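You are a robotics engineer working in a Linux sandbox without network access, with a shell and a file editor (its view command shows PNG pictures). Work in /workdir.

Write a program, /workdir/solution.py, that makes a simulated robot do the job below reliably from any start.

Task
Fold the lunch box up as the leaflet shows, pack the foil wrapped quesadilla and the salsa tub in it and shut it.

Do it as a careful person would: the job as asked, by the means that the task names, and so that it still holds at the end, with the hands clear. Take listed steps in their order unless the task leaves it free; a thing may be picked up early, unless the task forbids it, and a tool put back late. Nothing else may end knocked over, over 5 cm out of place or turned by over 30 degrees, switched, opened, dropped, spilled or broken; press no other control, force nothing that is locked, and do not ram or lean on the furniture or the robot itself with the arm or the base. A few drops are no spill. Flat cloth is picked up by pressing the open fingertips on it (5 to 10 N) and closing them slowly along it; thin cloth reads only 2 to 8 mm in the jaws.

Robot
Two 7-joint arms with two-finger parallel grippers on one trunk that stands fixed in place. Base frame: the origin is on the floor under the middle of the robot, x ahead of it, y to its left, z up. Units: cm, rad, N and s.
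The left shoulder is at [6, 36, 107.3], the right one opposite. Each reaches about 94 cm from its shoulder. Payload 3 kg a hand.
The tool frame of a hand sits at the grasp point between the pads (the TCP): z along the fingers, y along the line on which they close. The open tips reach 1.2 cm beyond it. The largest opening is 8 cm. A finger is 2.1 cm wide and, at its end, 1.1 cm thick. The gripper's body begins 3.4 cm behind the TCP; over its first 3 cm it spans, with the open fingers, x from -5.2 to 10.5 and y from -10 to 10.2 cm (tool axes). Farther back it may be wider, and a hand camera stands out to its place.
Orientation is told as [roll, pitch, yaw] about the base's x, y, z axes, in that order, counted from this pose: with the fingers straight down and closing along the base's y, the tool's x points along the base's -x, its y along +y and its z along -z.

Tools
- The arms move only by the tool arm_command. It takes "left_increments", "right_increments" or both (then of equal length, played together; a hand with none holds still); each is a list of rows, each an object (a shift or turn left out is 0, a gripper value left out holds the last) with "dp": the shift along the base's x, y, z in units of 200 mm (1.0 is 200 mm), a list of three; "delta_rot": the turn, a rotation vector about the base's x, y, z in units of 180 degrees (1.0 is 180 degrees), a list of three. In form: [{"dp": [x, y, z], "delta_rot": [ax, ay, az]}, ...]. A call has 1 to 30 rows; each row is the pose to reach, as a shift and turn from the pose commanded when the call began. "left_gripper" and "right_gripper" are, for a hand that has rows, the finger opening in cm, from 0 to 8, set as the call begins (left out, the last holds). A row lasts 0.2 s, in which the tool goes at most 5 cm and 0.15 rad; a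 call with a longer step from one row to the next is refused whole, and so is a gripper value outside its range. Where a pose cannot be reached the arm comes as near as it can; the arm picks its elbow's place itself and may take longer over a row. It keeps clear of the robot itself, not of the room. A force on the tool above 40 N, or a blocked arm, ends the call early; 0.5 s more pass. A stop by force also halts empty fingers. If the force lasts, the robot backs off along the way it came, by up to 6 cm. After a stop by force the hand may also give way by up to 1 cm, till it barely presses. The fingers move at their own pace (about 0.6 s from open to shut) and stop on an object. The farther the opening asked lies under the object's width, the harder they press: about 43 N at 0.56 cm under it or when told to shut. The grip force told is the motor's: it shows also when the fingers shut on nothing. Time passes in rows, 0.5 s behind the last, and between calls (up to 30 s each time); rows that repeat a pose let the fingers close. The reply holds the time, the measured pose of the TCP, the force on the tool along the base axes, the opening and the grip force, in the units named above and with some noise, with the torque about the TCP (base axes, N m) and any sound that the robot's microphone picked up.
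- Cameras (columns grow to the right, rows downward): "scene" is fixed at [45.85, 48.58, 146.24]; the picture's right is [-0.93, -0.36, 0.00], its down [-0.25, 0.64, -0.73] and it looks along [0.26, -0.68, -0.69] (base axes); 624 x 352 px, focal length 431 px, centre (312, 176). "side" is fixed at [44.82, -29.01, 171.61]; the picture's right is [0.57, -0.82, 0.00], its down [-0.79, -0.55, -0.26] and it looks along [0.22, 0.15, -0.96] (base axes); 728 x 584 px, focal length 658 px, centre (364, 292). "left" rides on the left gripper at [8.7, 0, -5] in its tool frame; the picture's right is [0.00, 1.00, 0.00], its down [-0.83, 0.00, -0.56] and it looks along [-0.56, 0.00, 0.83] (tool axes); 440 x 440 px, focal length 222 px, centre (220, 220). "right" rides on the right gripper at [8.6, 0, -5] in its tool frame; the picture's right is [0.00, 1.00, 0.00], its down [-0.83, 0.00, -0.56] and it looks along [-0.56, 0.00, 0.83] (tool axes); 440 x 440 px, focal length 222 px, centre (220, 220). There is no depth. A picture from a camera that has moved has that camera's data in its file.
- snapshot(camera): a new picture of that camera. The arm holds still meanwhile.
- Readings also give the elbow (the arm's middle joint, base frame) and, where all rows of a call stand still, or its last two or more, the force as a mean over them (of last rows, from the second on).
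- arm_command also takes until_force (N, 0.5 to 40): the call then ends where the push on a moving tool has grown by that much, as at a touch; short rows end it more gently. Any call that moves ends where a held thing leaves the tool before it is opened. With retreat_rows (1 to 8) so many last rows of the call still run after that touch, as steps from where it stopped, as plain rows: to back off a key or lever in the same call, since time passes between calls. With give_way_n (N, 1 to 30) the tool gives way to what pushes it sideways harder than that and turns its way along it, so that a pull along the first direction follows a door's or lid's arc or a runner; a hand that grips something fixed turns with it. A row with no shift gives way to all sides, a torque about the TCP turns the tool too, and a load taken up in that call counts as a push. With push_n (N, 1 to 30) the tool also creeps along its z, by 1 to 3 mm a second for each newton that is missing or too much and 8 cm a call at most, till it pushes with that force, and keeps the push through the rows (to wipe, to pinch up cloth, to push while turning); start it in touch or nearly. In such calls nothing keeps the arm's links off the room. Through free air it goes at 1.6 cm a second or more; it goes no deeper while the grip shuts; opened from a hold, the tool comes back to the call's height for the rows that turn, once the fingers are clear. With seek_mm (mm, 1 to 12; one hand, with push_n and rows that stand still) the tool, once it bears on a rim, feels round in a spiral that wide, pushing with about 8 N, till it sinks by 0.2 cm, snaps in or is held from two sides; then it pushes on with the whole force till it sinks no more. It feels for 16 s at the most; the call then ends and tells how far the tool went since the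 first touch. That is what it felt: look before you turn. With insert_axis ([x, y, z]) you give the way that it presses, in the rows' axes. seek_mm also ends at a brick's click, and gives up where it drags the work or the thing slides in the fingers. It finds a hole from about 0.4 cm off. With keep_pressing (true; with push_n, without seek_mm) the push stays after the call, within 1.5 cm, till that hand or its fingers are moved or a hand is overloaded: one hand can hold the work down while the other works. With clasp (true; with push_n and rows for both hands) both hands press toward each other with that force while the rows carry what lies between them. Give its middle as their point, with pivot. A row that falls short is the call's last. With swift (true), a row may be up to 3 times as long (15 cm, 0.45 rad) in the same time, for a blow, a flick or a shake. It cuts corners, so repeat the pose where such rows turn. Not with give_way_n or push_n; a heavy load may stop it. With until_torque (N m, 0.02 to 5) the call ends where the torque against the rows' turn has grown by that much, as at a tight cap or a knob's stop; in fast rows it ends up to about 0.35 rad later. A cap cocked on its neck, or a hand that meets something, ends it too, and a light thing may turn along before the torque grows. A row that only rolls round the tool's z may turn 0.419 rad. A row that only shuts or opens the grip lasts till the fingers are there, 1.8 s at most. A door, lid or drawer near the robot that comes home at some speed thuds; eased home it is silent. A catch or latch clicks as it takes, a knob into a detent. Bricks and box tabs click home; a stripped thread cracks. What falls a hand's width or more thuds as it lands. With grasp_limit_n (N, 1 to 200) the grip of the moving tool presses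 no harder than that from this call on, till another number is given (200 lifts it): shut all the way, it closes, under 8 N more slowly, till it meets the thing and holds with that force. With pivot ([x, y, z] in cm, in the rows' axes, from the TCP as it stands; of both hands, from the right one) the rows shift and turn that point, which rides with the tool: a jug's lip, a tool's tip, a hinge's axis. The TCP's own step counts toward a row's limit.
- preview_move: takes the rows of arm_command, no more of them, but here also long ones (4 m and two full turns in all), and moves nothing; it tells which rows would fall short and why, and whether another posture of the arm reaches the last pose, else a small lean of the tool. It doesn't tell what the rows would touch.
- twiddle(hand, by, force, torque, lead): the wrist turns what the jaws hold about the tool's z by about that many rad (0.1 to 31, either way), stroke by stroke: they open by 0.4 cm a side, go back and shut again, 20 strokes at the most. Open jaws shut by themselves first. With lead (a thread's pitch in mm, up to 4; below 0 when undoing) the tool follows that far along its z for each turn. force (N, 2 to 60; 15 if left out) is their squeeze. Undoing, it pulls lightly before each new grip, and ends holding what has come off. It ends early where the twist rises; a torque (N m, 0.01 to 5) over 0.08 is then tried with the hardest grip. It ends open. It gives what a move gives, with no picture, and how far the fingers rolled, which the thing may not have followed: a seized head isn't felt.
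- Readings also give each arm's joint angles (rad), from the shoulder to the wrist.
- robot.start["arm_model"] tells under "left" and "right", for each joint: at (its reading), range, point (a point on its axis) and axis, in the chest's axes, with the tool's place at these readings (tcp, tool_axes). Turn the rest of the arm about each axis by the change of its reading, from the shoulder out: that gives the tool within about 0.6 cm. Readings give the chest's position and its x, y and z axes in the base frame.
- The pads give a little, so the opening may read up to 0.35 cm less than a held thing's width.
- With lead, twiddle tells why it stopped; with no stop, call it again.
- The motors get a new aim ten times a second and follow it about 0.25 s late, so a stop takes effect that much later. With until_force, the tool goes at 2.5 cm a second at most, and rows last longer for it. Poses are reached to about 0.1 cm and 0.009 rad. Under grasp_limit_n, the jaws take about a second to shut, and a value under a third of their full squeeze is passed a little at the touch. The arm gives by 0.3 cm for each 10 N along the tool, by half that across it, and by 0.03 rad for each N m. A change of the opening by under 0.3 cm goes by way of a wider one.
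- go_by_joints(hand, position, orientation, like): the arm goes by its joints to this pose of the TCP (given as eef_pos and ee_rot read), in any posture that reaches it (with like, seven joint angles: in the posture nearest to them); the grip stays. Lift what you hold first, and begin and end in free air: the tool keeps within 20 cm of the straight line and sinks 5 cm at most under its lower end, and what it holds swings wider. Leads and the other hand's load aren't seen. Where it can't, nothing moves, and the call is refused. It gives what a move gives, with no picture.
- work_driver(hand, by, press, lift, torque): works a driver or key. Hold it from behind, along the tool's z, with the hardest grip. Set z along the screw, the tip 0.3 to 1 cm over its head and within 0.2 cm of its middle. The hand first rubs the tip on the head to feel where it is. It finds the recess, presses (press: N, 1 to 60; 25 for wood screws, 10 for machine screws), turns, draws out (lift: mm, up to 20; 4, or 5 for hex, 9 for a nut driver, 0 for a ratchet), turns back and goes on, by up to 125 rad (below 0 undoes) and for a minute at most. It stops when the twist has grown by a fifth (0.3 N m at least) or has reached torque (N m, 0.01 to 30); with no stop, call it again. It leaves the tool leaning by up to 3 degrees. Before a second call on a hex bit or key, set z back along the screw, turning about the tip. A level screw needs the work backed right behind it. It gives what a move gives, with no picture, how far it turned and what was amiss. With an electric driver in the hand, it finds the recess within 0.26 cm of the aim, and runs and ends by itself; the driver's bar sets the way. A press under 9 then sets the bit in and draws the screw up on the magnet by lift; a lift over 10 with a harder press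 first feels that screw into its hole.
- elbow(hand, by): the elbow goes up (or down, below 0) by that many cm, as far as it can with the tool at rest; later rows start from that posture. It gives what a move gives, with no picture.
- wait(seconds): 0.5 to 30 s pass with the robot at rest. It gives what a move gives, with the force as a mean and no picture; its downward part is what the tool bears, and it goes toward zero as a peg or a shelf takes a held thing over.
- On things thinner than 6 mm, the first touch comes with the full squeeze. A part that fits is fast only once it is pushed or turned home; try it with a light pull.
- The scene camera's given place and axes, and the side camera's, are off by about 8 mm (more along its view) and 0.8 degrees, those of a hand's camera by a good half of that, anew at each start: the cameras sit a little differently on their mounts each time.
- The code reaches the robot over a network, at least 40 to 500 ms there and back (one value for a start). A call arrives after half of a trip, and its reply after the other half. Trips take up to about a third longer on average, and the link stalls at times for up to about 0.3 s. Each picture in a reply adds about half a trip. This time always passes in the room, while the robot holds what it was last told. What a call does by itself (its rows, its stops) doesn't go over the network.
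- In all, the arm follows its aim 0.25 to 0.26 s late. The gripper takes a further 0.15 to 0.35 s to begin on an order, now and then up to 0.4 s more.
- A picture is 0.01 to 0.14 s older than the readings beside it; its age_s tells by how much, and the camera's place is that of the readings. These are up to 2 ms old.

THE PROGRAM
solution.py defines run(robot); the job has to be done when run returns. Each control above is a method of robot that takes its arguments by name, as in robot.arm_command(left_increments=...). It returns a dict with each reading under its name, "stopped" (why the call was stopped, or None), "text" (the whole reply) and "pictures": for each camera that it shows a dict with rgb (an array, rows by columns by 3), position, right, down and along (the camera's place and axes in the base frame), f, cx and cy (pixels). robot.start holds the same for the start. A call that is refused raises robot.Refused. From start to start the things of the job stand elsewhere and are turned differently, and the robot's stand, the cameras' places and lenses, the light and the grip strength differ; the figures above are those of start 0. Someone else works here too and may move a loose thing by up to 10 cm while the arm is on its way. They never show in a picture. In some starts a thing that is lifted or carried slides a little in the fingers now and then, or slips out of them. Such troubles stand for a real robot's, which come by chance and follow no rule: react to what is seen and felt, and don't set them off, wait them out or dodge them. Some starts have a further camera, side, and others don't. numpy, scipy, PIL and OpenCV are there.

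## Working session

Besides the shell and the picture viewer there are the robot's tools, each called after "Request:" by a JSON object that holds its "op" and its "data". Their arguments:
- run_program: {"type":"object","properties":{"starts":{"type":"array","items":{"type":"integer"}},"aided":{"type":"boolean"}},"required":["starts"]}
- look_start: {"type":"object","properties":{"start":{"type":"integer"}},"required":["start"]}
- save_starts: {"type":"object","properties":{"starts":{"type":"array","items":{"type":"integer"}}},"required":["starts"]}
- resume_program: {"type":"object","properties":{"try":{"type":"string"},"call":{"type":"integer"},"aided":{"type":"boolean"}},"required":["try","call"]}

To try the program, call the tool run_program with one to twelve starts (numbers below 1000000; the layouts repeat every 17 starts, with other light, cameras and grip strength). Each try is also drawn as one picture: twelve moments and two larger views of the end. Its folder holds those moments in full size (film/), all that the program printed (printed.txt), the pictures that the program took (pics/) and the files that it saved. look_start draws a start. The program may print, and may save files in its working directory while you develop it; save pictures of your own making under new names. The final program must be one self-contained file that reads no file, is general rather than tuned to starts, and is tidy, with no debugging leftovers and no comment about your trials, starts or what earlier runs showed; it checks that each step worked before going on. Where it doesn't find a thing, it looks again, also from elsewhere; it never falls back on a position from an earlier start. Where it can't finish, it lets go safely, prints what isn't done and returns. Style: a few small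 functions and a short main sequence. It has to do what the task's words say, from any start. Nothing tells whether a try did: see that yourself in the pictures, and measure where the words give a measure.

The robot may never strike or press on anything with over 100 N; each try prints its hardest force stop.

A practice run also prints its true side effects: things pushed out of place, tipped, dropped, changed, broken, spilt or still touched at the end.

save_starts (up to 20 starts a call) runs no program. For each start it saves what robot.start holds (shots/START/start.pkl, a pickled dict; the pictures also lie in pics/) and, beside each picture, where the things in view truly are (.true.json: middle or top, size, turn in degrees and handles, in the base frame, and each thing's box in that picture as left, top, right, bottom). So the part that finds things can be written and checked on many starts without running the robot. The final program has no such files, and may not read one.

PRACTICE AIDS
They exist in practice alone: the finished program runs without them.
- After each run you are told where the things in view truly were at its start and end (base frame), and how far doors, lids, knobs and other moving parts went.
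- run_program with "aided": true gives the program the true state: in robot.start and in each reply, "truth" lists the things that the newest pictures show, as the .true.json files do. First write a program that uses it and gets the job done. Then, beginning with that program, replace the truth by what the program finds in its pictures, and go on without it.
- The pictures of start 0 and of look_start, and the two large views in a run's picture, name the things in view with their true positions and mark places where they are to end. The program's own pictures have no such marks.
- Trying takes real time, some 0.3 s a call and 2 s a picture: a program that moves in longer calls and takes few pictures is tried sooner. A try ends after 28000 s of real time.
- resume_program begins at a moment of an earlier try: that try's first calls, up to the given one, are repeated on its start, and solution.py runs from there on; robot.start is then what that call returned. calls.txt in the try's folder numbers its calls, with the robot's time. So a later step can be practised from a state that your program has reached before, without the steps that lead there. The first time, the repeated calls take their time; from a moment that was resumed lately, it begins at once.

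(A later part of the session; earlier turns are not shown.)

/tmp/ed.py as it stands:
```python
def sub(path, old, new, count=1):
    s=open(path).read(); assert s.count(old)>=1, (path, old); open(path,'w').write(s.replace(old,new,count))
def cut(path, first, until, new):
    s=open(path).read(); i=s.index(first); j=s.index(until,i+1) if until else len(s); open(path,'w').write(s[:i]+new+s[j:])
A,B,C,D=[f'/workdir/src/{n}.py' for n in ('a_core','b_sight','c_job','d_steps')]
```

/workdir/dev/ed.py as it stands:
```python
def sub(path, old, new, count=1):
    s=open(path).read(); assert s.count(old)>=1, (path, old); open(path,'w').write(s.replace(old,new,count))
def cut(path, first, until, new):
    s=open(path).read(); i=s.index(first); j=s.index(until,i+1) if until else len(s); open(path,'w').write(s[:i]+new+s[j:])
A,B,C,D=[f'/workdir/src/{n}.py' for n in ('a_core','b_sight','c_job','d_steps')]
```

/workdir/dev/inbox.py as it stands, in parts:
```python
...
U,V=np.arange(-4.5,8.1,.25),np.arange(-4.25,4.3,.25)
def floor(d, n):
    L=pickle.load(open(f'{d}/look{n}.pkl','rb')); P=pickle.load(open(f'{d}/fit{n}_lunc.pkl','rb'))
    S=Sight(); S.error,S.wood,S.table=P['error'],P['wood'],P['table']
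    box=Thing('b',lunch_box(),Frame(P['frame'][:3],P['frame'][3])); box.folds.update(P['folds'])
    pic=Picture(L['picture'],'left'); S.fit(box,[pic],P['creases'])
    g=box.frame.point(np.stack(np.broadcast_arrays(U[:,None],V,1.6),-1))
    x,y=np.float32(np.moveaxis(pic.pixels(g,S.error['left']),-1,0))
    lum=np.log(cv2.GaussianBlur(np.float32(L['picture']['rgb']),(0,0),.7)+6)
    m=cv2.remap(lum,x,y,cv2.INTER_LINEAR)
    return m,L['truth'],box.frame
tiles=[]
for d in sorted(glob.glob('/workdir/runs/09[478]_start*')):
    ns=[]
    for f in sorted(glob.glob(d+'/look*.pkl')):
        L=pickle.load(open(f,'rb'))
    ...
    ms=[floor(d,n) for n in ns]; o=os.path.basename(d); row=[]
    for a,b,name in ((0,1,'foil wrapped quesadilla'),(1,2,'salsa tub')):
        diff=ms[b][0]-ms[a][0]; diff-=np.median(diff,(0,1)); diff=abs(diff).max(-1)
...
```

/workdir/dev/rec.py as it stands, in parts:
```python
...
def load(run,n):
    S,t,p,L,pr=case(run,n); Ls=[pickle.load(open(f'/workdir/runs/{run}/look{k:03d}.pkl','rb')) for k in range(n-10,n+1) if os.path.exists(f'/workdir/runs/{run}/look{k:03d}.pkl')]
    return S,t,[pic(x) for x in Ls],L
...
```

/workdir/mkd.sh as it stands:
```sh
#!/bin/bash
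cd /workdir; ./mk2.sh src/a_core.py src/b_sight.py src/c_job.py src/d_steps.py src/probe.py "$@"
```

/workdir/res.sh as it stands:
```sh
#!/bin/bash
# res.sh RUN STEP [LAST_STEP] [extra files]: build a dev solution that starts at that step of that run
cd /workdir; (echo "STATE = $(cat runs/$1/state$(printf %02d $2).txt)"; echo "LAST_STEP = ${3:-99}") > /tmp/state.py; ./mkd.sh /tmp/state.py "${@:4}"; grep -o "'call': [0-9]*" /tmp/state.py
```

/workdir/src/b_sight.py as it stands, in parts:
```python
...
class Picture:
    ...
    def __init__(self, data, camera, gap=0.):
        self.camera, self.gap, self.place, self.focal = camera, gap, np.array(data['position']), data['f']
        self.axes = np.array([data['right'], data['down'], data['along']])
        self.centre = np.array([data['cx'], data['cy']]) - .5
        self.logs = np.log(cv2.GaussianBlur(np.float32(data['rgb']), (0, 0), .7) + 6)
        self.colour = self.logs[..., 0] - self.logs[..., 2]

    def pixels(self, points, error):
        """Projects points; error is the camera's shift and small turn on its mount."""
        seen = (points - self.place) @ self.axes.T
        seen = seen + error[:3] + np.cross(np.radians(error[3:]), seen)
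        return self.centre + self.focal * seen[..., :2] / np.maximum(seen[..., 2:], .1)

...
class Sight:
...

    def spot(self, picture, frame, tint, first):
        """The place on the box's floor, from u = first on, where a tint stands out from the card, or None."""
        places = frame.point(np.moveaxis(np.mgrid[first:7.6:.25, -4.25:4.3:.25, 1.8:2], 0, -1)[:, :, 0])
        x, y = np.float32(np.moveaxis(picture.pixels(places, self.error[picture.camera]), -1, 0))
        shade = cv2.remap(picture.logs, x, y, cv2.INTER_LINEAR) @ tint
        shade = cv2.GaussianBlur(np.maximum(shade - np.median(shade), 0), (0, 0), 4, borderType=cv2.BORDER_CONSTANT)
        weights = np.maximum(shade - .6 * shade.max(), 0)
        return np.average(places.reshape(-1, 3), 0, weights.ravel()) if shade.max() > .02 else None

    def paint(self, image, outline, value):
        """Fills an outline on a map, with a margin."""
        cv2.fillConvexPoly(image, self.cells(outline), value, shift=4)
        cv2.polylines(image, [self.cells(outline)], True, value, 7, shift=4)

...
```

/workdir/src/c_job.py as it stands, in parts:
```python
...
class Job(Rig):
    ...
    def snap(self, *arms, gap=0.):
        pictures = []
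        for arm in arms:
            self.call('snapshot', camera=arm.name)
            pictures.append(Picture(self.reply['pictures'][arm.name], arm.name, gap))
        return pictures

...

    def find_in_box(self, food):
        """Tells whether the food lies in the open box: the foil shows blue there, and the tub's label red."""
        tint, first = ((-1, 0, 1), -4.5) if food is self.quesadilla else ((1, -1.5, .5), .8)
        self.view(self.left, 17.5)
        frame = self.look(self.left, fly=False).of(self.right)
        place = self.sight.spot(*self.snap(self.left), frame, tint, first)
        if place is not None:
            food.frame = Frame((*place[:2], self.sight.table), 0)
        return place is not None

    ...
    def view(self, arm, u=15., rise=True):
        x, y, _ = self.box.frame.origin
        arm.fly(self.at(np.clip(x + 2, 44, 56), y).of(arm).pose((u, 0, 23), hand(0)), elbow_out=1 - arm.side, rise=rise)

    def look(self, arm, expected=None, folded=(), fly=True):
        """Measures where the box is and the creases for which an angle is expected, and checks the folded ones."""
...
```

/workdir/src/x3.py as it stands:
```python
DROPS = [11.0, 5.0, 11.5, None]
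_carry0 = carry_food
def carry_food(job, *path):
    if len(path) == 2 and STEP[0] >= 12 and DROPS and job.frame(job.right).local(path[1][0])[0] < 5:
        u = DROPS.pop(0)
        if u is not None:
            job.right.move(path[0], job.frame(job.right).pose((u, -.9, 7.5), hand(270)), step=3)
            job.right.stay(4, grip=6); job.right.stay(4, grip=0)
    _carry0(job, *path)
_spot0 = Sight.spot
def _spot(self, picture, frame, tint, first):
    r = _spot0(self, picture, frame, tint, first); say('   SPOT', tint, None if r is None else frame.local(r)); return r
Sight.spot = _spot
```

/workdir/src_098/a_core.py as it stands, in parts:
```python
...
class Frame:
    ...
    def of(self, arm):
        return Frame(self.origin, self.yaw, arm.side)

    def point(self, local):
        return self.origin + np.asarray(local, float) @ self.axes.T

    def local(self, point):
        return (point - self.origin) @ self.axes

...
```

View /tmp/v3.png

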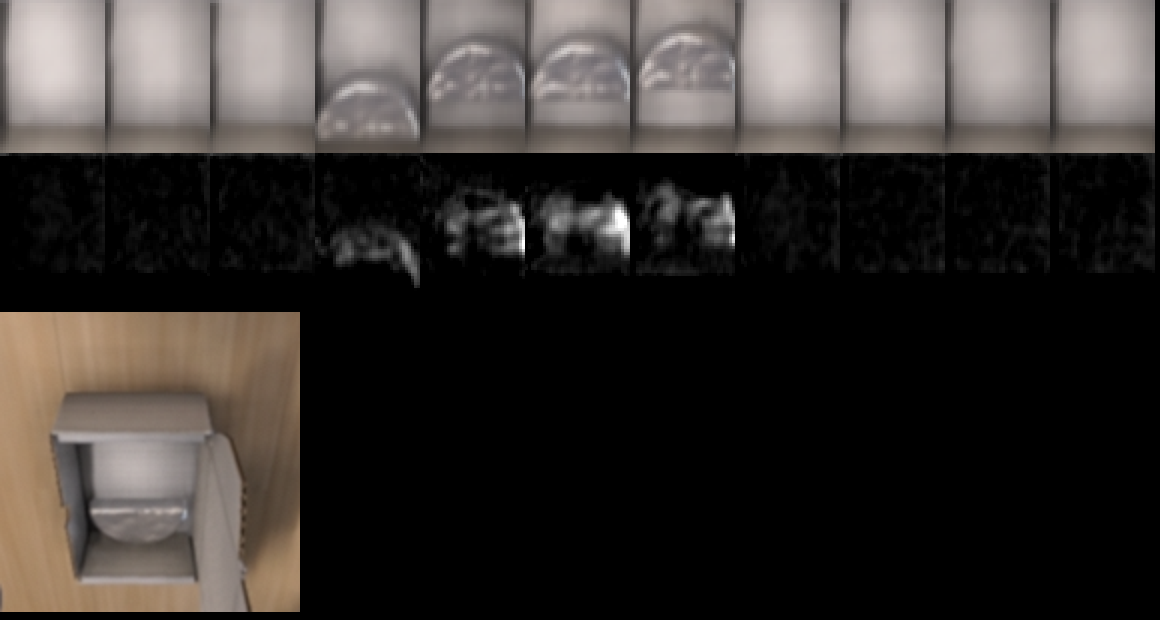

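```bash
cd /workdir; cat > /tmp/t.py <<'EOF'
s=open('/workdir/dev/inbox.py').read()
exec(s[:s.index('tiles=[]')])
data=pickle.load(open('/tmp/inbox.pkl','rb'))
pos=[(m[1],t[0]) for m,t in data]; neg=[m[0] for m,t in data]; extra=[]
for d in ('100_start82','102_start82'):
  d='/workdir/runs/'+d
  for f in sorted(glob.glob(d+'/look*.pkl')):
    L=pickle.load(open(f,'rb')); n=f[-7:-4]
    if L['camera']=='left' and not L['where'].startswith('survey') and os.path.exists(f'{d}/fit{n}_lunc.pkl'):
        m,t,fr=floor(d,n); q=fr.local(np.array(t['foil wrapped quesadilla']['centre']))
        if q[0]<8: extra.append((m,q))
def measure(m,kind,cap,lo=-4.5,hi=8):
    m=np.ascontiguousarray(m[(U>=lo)&(U<=hi)][:,abs(V)<=3.3]); u=U[(U>=lo)&(U<=hi)]; l=m.mean(-1)
    if kind=='hp': g=abs(l-cv2.GaussianBlur(l,(0,0),1.5))
    elif kind=='mixed': g=abs(cv2.Sobel(l,-1,1,1,ksize=3))/4
    elif kind=='vv': g=abs(l-cv2.GaussianBlur(l,(9,1),1.5))
    g=np.clip(g-cap/4,0,cap)
    soft=cv2.GaussianBlur(g,(0,0),5,borderType=cv2.BORDER_CONSTANT)/cap; w=np.maximum(soft-.5*soft.max(),0)+1e-12
    return soft.max(), w.sum(1)@u/w.sum()
for kind,cap in (('hp',.02),('hp',.04),('mixed',.008),('mixed',.015),('vv',.01),('vv',.02)):
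    P=np.array([(*measure(m,kind,cap),t[0]) for m,t in pos]); N=np.array([measure(m,kind,cap)[0] for m in neg]); E=np.array([(*measure(m,kind,cap),t[0]) for m,t in extra])
    T=np.array([(*measure(m[2],kind,cap,hi=-1),t[1][0]) for m,t in data]); TN=np.array([measure(m[1],kind,cap,hi=-1)[0] for m,t in data])
    print(kind,cap,'pos min %.2f med %.2f neg max %.2f'%(P[:,0].min(),np.median(P[:,0]),N.max()),'err',np.percentile(P[:,1]-P[:,2],[0,10,50,90,100]).round(1),'extra',E[:,0].min().round(2),(E[:,1]-E[:,2]).round(1),'tub %.2f/%.2f'%(T[:,0].min(),TN.max()))
EOF
python3 /tmp/t.py
```

```text
hp 0.02 pos min 0.72 med 0.80 neg max 0.59 err [-1.6 -0.8 -0.   0.5  0.7] extra 0.71 [-0.6  0.9  0.9  1.  -1.6 -1.7 -1.5 -1.6] tub 0.75/0.46
hp 0.04 pos min 0.54 med 0.67 neg max 0.43 err [-2.3 -2.1 -0.8  0.1  0.8] extra 0.55 [-0.8 -0.1  0.6  0.6 -2.1 -2.1 -2.  -2.2] tub 0.62/0.29
mixed 0.008 pos min 0.44 med 0.69 neg max 0.24 err [-1.2 -0.8 -0.5 -0.2 -0.1] extra 0.52 [-0.7 -0.4 -0.5 -0.5 -0.4 -0.3 -0.5 -0.2] tub 0.51/0.24
mixed 0.015 pos min 0.23 med 0.54 neg max 0.17 err [-1.6 -1.1 -0.6 -0.3 -0.3] extra 0.29 [-0.7 -0.4 -0.5 -0.5 -0.1 -0.  -0.3  0. ] tub 0.43/0.10
vv 0.01 pos min 0.42 med 0.64 neg max 0.39 err [-0.6 -0.4  0.   0.4  0.6] extra 0.48 [-0.4 -0.1 -0.4 -0.2 -0.4 -0.3 -0.5 -0.4] tub 0.65/0.33
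vv 0.02 pos min 0.22 med 0.43 neg max 0.31 err [-1.5 -0.7 -0.2 -0.   0.4] extra 0.25 [-0.2 -0.1 -0.4 -0.2 -0.3 -0.3 -0.6 -0.4] tub 0.56/0.15
```

```bash
cd /workdir; python3 - <<'EOF'
exec(open('/workdir/dev/ed.py').read())
sub(B,"""        self.logs = np.log(cv2.GaussianBlur(np.float32(data['rgb']), (0, 0), .7) + 6)
        self.colour = self.logs[..., 0] - self.logs[..., 2]
""","""        red, green, blue = cv2.split(np.log(cv2.GaussianBlur(np.float32(data['rgb']), (0, 0), .7) + 6))
        self.colour, self.shade = red - blue, (red + green + blue) / 3
""")
cut(B,"    def spot(self, picture, frame, tint, first):","    def paint(self",'''    def spot(self, picture, frame, first):
        """The place on the box's floor, from u = first on, where a thing breaks the card's even shade, or None."""
        places = frame.point(np.moveaxis(np.mgrid[first:8.4:.25, -3.25:3.3:.25, 1.1:2], 0, -1)[:, :, 0])
        x, y = np.float32(np.moveaxis(picture.pixels(places, self.error[picture.camera]), -1, 0))
        grain = abs(cv2.Sobel(cv2.remap(picture.shade, x, y, cv2.INTER_LINEAR), -1, 1, 1))
        grain = cv2.GaussianBlur(np.clip(grain / .032 - .25, 0, 1), (0, 0), 5, borderType=cv2.BORDER_CONSTANT)
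        weights = np.maximum(grain - .5 * grain.max(), 0)
        return np.average(places.reshape(-1, 3), 0, weights.ravel()) if grain.max() > .33 else None

''')
cut(C,"    def find_in_box(self, food):","        if place is not None:",'''    def find_in_box(self, food):
        """Tells whether the food has fallen into the part of the open box that should still be empty."""
        self.view(self.left, 17.5)
        frame = self.look(self.left, fly=False).of(self.right)
        place = self.sight.spot(*self.snap(self.left), frame, 1.4 if self.packed else -3.9)
''')
EOF
sed -i 's/def _spot(self, picture, frame, tint, first)/def _spot(self, picture, frame, first)/; s/_spot0(self, picture, frame, tint, first); say(.   SPOT., tint,/_spot0(self, picture, frame, first); say("   SPOT",/; s/^DROPS = .*/DROPS = [5.0, 11.3, 5.0]/' src/x3.py; tail -3 src/x3.py; ./res.sh 098_start82 12 99 src/x3.py
```

```text
def _spot(self, picture, frame, first):
    r = _spot0(self, picture, frame, first); say("   SPOT", None if r is None else frame.local(r)); return r
Sight.spot = _spot
'call': 375
```

Request:
{"op": "resume_program", "data": {"try": "098_start82", "call": 375, "aided": true}}

```text
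start 82: the program ran to its end; ended at 1378 s after 414 calls; force stops 0; side effects: none; picture: runs/103_start82/film.png
truly, at the start (base frame, cm): lunch box middle [46.8, -7.0, 74.1], turned -74.0 degrees; foil wrapped quesadilla middle [40.9, -37.6, 74.8], turned -6.0 degrees; lunch box inside top [47.2, -6.9, 74.3], turned -74.0 degrees; salsa tub middle [51.3, -33.1, 75.0], turned -116.0 degrees; lunch box left back ear middle [51.3, 5.0, 74.1], turned to 0.0 degrees (shut 90.0, open 0.0); lunch box left outer wall middle [43.8, 3.5, 74.1], turned to -0.0 degrees (shut 90.0, open 0.0); lunch box left wall top middle [43.0, 6.3, 74.1], turned to 0.0 degrees (shut 90.0, open 0.0); lunch box left inner wall middle [42.2, 9.0, 74.1], turned to 0.0 degrees (shut 90.0, open 0.0); lunch box back wall middle [54.3, -4.8, 74.1], turned to -0.0 degrees (shut 90.0, open 0.0); lunch box left lid wing middle [59.3, 6.0, 74.1], turned to 0.0 degrees (shut 90.0, open 0.0); lunch box left front ear middle [36.6, 0.8, 74.1], turned to -0.0 degrees (shut 90.0, open 0.0); lunch box lid middle [61.7, -2.7, 74.1], turned to -0.0 degrees (shut 90.0, open 0.0); lunch box front wall middle [39.4, -9.1, 74.1], turned to 0.0 degrees (shut 90.0, open 0.0); red lid middle [50.6, 21.2, 75.2], turned 90.0 degrees; green lid middle [41.8, 21.2, 75.2], turned 90.0 degrees; lunch box right back ear middle [57.0, -14.7, 74.1], turned to 0.0 degrees (shut 90.0, open 0.0)
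truly, at the end (base frame, cm): lunch box middle [50.3, -4.1, 74.1], turned -90.0 degrees; lunch box inside top [50.7, -4.1, 74.3], turned -90.0 degrees; salsa tub middle [41.2, -40.5, 75.0], turned -121.0 degrees; lunch box right wall top middle [50.3, -12.2, 79.3], turned to 89.9 degrees (shut 90.0, open 0.0); lunch box right lid wing middle [50.4, -10.9, 78.1], turned to 103.3 degrees (shut 90.0, open 0.0); lunch box right outer wall middle [50.3, -12.5, 76.7], turned to 89.4 degrees (shut 90.0, open 0.0); lunch box right inner wall middle [50.3, -11.8, 76.8], turned to 89.3 degrees (shut 90.0, open 0.0); lunch box lid middle [50.7, -4.1, 79.9], turned to 85.4 degrees (shut 90.0, open 0.0); lunch box tuck flap middle [45.4, -4.2, 78.3], turned to 91.1 degrees (shut 90.0, open 0.0); lunch box front wall middle [44.8, -4.2, 76.7], turned to 86.0 degrees (shut 90.0, open 0.0); lunch box back wall middle [55.6, -4.1, 76.7], turned to 87.7 degrees (shut 90.0, open 0.0); lunch box left lid wing middle [50.3, 2.6, 78.1], turned to 103.2 degrees (shut 90.0, open 0.0); lunch box left wall top middle [50.2, 3.9, 79.2], turned to 92.0 degrees (shut 90.0, open 0.0); lunch box left front ear middle [47.0, 3.8, 76.7], turned to 89.4 degrees (shut 90.0, open 0.0); lunch box left outer wall middle [50.2, 4.2, 76.7], turned to 89.4 degrees (shut 90.0, open 0.0); lunch box leaflet middle [77.0, -24.8, 87.3], turned -110.0 degrees
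truly, parts that move: lunch box left back ear turns from 90 (shut) to 0 (open) degrees: 0 at the start, 0 to 89.4 on the way, 89.4 at the end; lunch box left outer wall turns from 90 (shut) to 0 (open) degrees: -0 at the start, -0 to 89.4 on the way, 89.4 at the end; lunch box left wall top turns from 90 (shut) to 0 (open) degrees: 0 at the start, 0 to 92.2 on the way, 92 at the end; lunch box left inner wall turns from 90 (shut) to 0 (open) degrees: 0 at the start, 0 to 87.2 on the way, 87.2 at the end; lunch box back wall turns from 90 (shut) to 0 (open) degrees: -0 at the start, -0 to 89.8 on the way, 87.7 at the end; lunch box left lid wing turns from 90 (shut) to 0 (open) degrees: 0 at the start, -0.7 to 172 on the way, 103.2 at the end; lunch box left front ear turns from 90 (shut) to 0 (open) degrees: -0 at the start, -0 to 89.4 on the way, 89.4 at the end; lunch box lid turns from 90 (shut) to 0 (open) degrees: -0 at the start, -0.5 to 85.9 on the way, 85.4 at the end
Stopped: the lid is not right down. Not done: shut lid
```

```bash
cd /workdir; sed -E 's/\?//g; s/the commanded pose.*\|/|/; s/\| (BW|FW).*@/@/; s/ T\[41.6[^]]*\]-?[0-9]*//' runs/103_start82/log.txt | grep -vE "survey|clear_hands|pick|still_there|recover:7 (ques|salsa|lunch)|slide:[349] " | grep -E "slide:|SPOT|FAILED|STOP|==|lower|leave_food" | head -70 | cut -c1-150; tail -1 runs/103_start82/log.txt
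```

```text
== 12 pack t 658.7
   FAILED check:2 the quesadilla slipped out
   SPOT [ 4.66 -0.21  1.1 ]
[431] slide:5 r[4.7 -0.2 3.2] F[1.3 -1.8 5.1] g0.00 @48.1,-4.9,-90 Q(5.1,0.2,1.1)
[432] slide:7 r[1.2 -0.3 3.1] F[2.3 0.5 5.2] g0.00 @48.1,-4.9,-90 Q(2.1,0.2,1.1)
[433] slide:8 r[1.2 -0.1 4.6] F[0.2 -0.0 -0.3] g0.00 @48.1,-4.9,-90 Q(2.1,0.2,1.1)
   SPOT [ 1.79 -0.25  1.1 ]
[443] slide:5 r[1.8 -0.1 3.1] F[1.5 -0.9 5.0] g0.00 @48.1,-4.9,-90 Q(2.1,0.2,1.1)
[444] slide:7 r[2.3 -0.0 3.1] F[-1.4 0.9 5.1] g0.00 @48.1,-5.3,-90 Q(2.6,0.3,1.1)
[445] slide:8 r[2.5 -0.1 4.5] F[-0.1 0.0 0.5] g0.00 @48.1,-5.3,-90 Q(2.8,0.2,1.1)
   SPOT [ 2.44 -0.3   1.1 ]
== 13 pack t 780.4
   STOP stopped in row 1 (right hand): the held thing left the tool; | 
   FAILED check:2 the salsa tub slipped out
   SPOT [ 3.76 -0.28  1.1 ]
[502] slide:5 r[3.7 -0.1 3.1] F[-0.8 -0.4 4.6] g0.00 @48.1,-5.3,-90 Q(2.8,0.2,1.1) T[41.2, -40.5, 75.0]-121
[503] slide:7 r[1.8 -0.1 3.1] F[2.1 -0.7 4.9] g0.00 @48.1,-5.2,-90 Q(1.3,0.2,1.1) T[41.2, -40.5, 75.0]-121
[504] slide:8 r[1.8 -0.2 4.6] F[-0.8 0.5 0.2] g0.00 @48.1,-5.2,-90 Q(1.3,0.2,1.1) T[41.2, -40.5, 75.0]-121
   SPOT [ 2.92 -0.15  1.1 ]
== 14 fold_wings t 869.2
   FAILED check:2 the wing is not in the fingers
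== 15 shut_lid t 1038.8
   STOP stopped in row 11 (right hand): the held thing left the tool; | 
   FAILED check:2 the lid is not right down
   FAILED check:2 the lid is not right down
   FAILED check:2 the lid is not right down
   FAILED check:2 the lid is not right down
   FAILED check:2 the lid is not right down
   FAILED check:2 the lid is not right down
[789] clear_hands:17 r[12.8 -3.3 23.9] F[-0.1 0.1 0.4] g0.00 | BW=88 FW=86 LBE=89? LFE=89? LIW=87? LLW=103 LOW=89 LWT=92 LID=85 RBE=89? RFE=89? RIW=89 RLW=103 ROW=89 RWT=90 TF=91 @50.3,-4.1,-90 Q(1.2,-0.7,1.1)
```

```bash
cd /workdir; tr() { sed -E 's/\?//g' $1 | awk '/^==/{s=$2; print} s>=12 && /^\[/{q=""; if (match($0,/@[^ ]*( tilt[0-9]+)? Q\([^)]*\)( T\([^)]*\))?/)) q=substr($0,RSTART,RLENGTH); if (q!=last && q!="") print $1,$2,q; last=q} /FAILED/{print}' ; }; tr runs/098_start82/log.txt | cut -c1-100; echo; tr runs/103_start82/log.txt | sed -n '/== 14/,$p' | head -30 | cut -c1-100; sed -n '/^== 13/,/FAILED/p' runs/103_start82/log.txt | tail -9 | sed -E 's/\?//g; s/\| (BW|FW).*@/@/' | cut -c1-170; sed -n '/^== 14/,/FAILED/p' runs/103_start82/log.txt | tail -8 | sed -E 's/\?//g; s/LBE.*LIW=87//; s/RBE.*RIW=89//' | cut -c1-200
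```

```text
== 0 get_bearings t 0.0
== 1 set_aside t 40.9
   FAILED check:2 stopped in row 6 (right hand): the force on the tool changed by as much as was ask
== 2 set_aside t 81.5
   FAILED check:2 stopped in row 6 (right hand): the force on the tool changed by as much as was ask
== 3 raise_front t 108.7
== 4 raise_back t 237.5
== 5 fold_right_ears t 280.5
== 6 crease_right_flap t 373.0
== 7 fold_left_ears t 399.0
== 8 lock_right_side t 442.5
== 9 crease_left_flap t 512.1
== 10 lock_left_side t 601.7
== 11 place_box t 641.5
== 12 pack t 668.1
[391] pack:10 @48.1,-5.0,-90 Q(2.0,0.1,7.6)
[392] lower:3 @48.4,-5.0,-89 Q(2.0,0.7,1.3)
[393] leave_food:1 @48.4,-5.0,-89 Q(1.9,0.8,1.1)
== 13 pack t 704.2
[412] pack:10 @48.4,-5.0,-89 Q(1.9,0.8,1.1) T(-2.3,-0.8,7.3)
[413] lower:3 @48.4,-5.0,-89 Q(1.9,0.8,1.1) T(-2.4,-0.1,2.2)
[414] leave_food:1 @48.4,-5.0,-89 Q(1.9,0.8,1.1) T(-2.4,-0.1,1.3)
== 14 fold_wings t 737.4
[424] fold_wings:6 @48.7,-5.1,-88 Q(1.9,0.5,1.1) T(-2.4,-0.2,1.3)
[425] fold_wing:5 @48.9,-5.2,-88 Q(1.8,0.5,1.2) T(-2.5,-0.3,1.3)
[426] fold_wing:5 @49.0,-5.1,-87 Q(1.9,0.5,1.1) T(-2.4,-0.3,1.3)
[427] fold_wing:5 @49.1,-5.1,-87 Q(1.9,0.5,1.2) T(-2.4,-0.3,1.3)
[429] fold_wing:6 @48.8,-5.0,-88 Q(1.9,0.4,1.2) T(-2.4,-0.4,1.4)
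[430] fold_wing:7 @49.2,-5.1,-87 Q(1.9,0.4,1.2) T(-2.4,-0.4,1.3)
[431] fold_wings:8 @49.0,-4.9,-90 Q(1.9,0.4,1.1) T(-2.5,-0.5,1.3)
[432] fold_wings:8 @49.0,-4.9,-90 Q(1.9,0.4,1.2) T(-2.5,-0.5,1.3)
[433] fold_wings:9 @49.0,-4.8,-91 Q(1.9,0.4,1.1) T(-2.4,-0.4,1.3)
[434] fold_wing:5 @49.1,-4.8,-91 Q(1.9,0.3,1.1) T(-2.5,-0.5,1.3)
[435] fold_wing:5 @49.1,-4.8,-91 Q(1.9,0.3,1.2) T(-2.5,-0.5,1.3)
[436] fold_wing:6 @48.9,-5.1,-89 Q(1.9,0.3,1.1) T(-2.5,-0.6,1.3)
[437] fold_wing:7 @49.1,-4.7,-91 Q(1.9,0.1,1.2) T(-2.4,-0.7,1.3)
[438] leave_wing:1 @49.1,-5.3,-85 Q(1.8,0.0,1.1) T(-2.7,-0.7,1.3)
[439] leave_wing:2 @49.2,-5.4,-85 Q(1.8,0.0,1.1) T(-2.7,-0.8,1.3)
== 15 shut_lid t 786.7
[440] tuck_lid:6 @49.2,-5.4,-85 Q(1.8,0.0,1.2) T(-2.7,-0.8,1.3)
[442] tuck_lid:6 @49.2,-5.4,-85 Q(1.8,0.0,1.1) T(-2.7,-0.8,1.3)
[444] tuck_lid:10 @49.3,-5.4,-84 Q(1.8,-0.1,1.1) T(-2.7,-0.8,1.3)
[445] tuck_lid:10 @49.3,-5.4,-84 Q(1.8,-0.1,1.1) T(-2.6,-0.8,1.3)
[446] tuck_lid:11 @49.2,-5.3,-86 Q(1.8,-0.1,1.1) T(-2.7,-0.8,1.3)
[454] tuck_lid:24 @49.3,-5.4,-86 Q(1.8,-0.0,1.1) T(-2.7,-0.8,1.3)
[455] close:1 @49.8,-5.4,-86 Q(1.9,-0.0,1.1) T(-2.7,-0.8,1.3)
[466] shut_lid:7 @49.8,-5.4,-86 Q(1.9,-0.0,1.1) T(-2.8,-0.8,1.3)

== 14 fold_wings t 869.2
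[517] fold_wings:6 @48.3,-5.3,-89 Q(1.2,0.1,1.1)
[519] fold_wing:5 @48.4,-5.3,-89 Q(1.2,0.1,1.1)
[520] fold_wing:5 @48.4,-5.2,-89 Q(1.3,0.1,1.1)
[521] fold_wing:5 @48.5,-5.3,-89 Q(1.2,-0.0,1.1)
[522] fold_wing:6 @48.1,-5.1,-89 Q(1.2,-0.0,1.2)
[523] fold_wing:7 @48.6,-5.3,-89 Q(1.2,-0.0,1.1)
[524] fold_wings:8 @48.5,-5.1,-91 Q(1.3,-0.1,1.1)
[526] fold_wings:9 @48.5,-5.1,-91 Q(1.2,-0.1,1.1)
[527] fold_wing:5 @48.6,-5.0,-92 Q(1.2,-0.2,1.1)
[529] fold_wing:6 @48.5,-5.3,-90 Q(1.2,-0.4,1.1)
[530] fold_wing:7 @48.7,-4.8,-94 Q(1.2,-0.3,1.1)
   FAILED check:2 the wing is not in the fingers
[531] clear_hands:11 @48.6,-4.9,-92 Q(1.2,-0.4,1.1)
[532] clear_hands:12 @48.6,-4.9,-93 Q(1.2,-0.3,1.1)
[533] clear_hands:13 @48.7,-4.8,-93 Q(1.2,-0.4,1.1)
[535] clear_hands:14 @48.7,-4.9,-93 Q(1.1,-0.4,1.1)
[536] clear_hands:14 @48.7,-4.8,-93 Q(1.2,-0.4,1.1)
[537] clear_hands:11 @49.2,-4.5,-90 Q(1.1,-0.4,1.1)
[538] clear_hands:12 @49.2,-4.2,-90 Q(1.2,-0.4,1.1)
[570] fold_wings:6 @49.4,-4.3,-90 Q(1.1,-0.5,1.1)
[572] fold_wing:5 @49.6,-4.3,-90 Q(1.2,-0.6,1.1)
[573] fold_wing:5 @49.6,-4.3,-90 Q(1.2,-0.6,1.2)
[574] fold_wing:6 @49.6,-4.3,-90 Q(1.1,-0.6,1.1)
[575] fold_wing:7 @49.7,-4.3,-90 Q(1.2,-0.6,1.1)
[576] fold_wings:8 @49.7,-4.1,-92 Q(1.1,-0.7,1.1)
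[578] fold_wings:9 @49.7,-4.0,-93 Q(1.1,-0.6,1.1)
[579] fold_wing:5 @49.8,-4.0,-93 Q(1.1,-0.6,1.1)
[582] fold_wing:7 @49.8,-4.0,-93 Q(1.0,-0.7,1.1)
[583] leave_wing:1 @49.6,-4.4,-88 Q(1.1,-0.7,1.1)
[459] pick:25 r[37.7 -6.5 4.0] F[-0.5 0.1 -0.4] g7.45 @48.1,-5.3,-90 Q(2.8,0.2,1.1) T[41.6, -43.0, 75.0]-116
[460] pick:26 r[37.7 -6.6 2.3] F[-0.2 0.2 0.1] g7.45 @48.1,-5.3,-90 Q(2.8,0.2,1.1) T[41.6, -43.0, 75.0]-116
[461] still_there:1 @48.1,-5.3,-90 Q(2.8,0.2,1.1) T[41.6, -43.0, 75.0]-116
[462] pick:27 r[37.6 -6.6 2.3] F[-0.3 -0.6 -0.7] g4.11 @48.1,-5.3,-90 Q(2.8,0.2,1.1) T[41.6, -42.9, 75.0]-117
[463] pick:30 r[37.7 -6.7 5.2] F[0.7 0.6 -0.8] g3.84 @48.1,-5.3,-90 Q(2.8,0.2,1.1) T[41.2, -40.5, 75.1]-121
[464] pack:10 l[17.6 2.2 24.2] F[0.5 0.0 -0.1] g7.93 r[37.6 -6.7 5.2] F[-1.3 0.9 -1.0] g2.34 @48.1,-5.3,-90 Q(2.8,0.2,1.1) T[41.2, -40.5, 75.0]-121
   STOP stopped in row 1 (right hand): the held thing left the tool; the commanded pose is now the measured one | 
[465] pack:10 l[17.5 2.2 24.2] F[-0.3 0.2 -0.2] g7.93 r[20.1 -0.7 5.3] F[0.8 -0.2 0.2] g0.00 @48.1,-5.3,-90 Q(2.8,0.2,1.1) T[41.2, -40.5, 75.0]-121
   FAILED check:2 the salsa tub slipped out
[524] fold_wings:8 l[3.8 5.7 17.9] F[-0.5 -1.0 -0.5] g4.01 r[5.8 5.5 12.0] F[0.8 0.6 -0.3] g0.55 | BW=87 FW=87  LOW=89 LWT=92 LID=3  RLW=172 ROW=89 RWT=90 @48.5,-5.1,-91 Q(1.3,-0.1,1.1)
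[525] fold_wings:8 l[4.9 5.7 22.7] F[-0.2 0.4 -0.2] g4.01 | BW=87 FW=87  LOW=89 LWT=92 LID=2  RLW=172 ROW=89 RWT=90 @48.5,-5.1,-91 Q(1.3,-0.1,1.1)
[526] fold_wings:9 l[22.9 5.1 22.6] F[0.2 -0.2 -0.1] g4.01 | BW=87 FW=87  LOW=89 LWT=92 LID=2  RLW=172 ROW=89 RWT=90 @48.5,-5.1,-91 Q(1.2,-0.1,1.1)
[527] fold_wing:5 l[16.7 9.8 18.1] F[-0.6 0.1 0.5] g4.01 | BW=87 FW=87  LOW=89 LWT=92 LID=2  RLW=172 ROW=89 RWT=90 @48.6,-5.0,-92 Q(1.2,-0.2,1.1)
[528] fold_wing:5 l[16.5 9.6 12.1] F[0.6 -0.2 -1.2] g4.01 | BW=87 FW=87  LOW=89 LWT=92 LID=3  RLW=172 ROW=89 RWT=90 @48.6,-5.0,-92 Q(1.2,-0.2,1.1)
[529] fold_wing:6 l[7.0 5.3 12.0] F[1.4 -0.1 0.6] g4.01 r[5.8 5.4 12.0] F[2.1 0.4 0.3] g0.58 | BW=87 FW=87  LLW=129 LOW=89 LWT=92 LID=2  RLW=172 ROW=89 RWT=90 @48.5,-5.3,-90 Q(1.2,-0.4,1.1)
[530] fold_wing:7 l[6.0 4.7 12.0] F[1.3 -0.6 0.0] g2.31 r[5.8 5.6 12.0] F[1.3 1.8 0.0] g0.55 | BW=87 FW=87  LLW=147 LOW=89 LWT=92 LID=3  RLW=172 ROW=89 RWT=90 @48.7,-4.8,-94 Q(1.2,-0.3,1.1)
   FAILED check:2 the wing is not in the fingers
```

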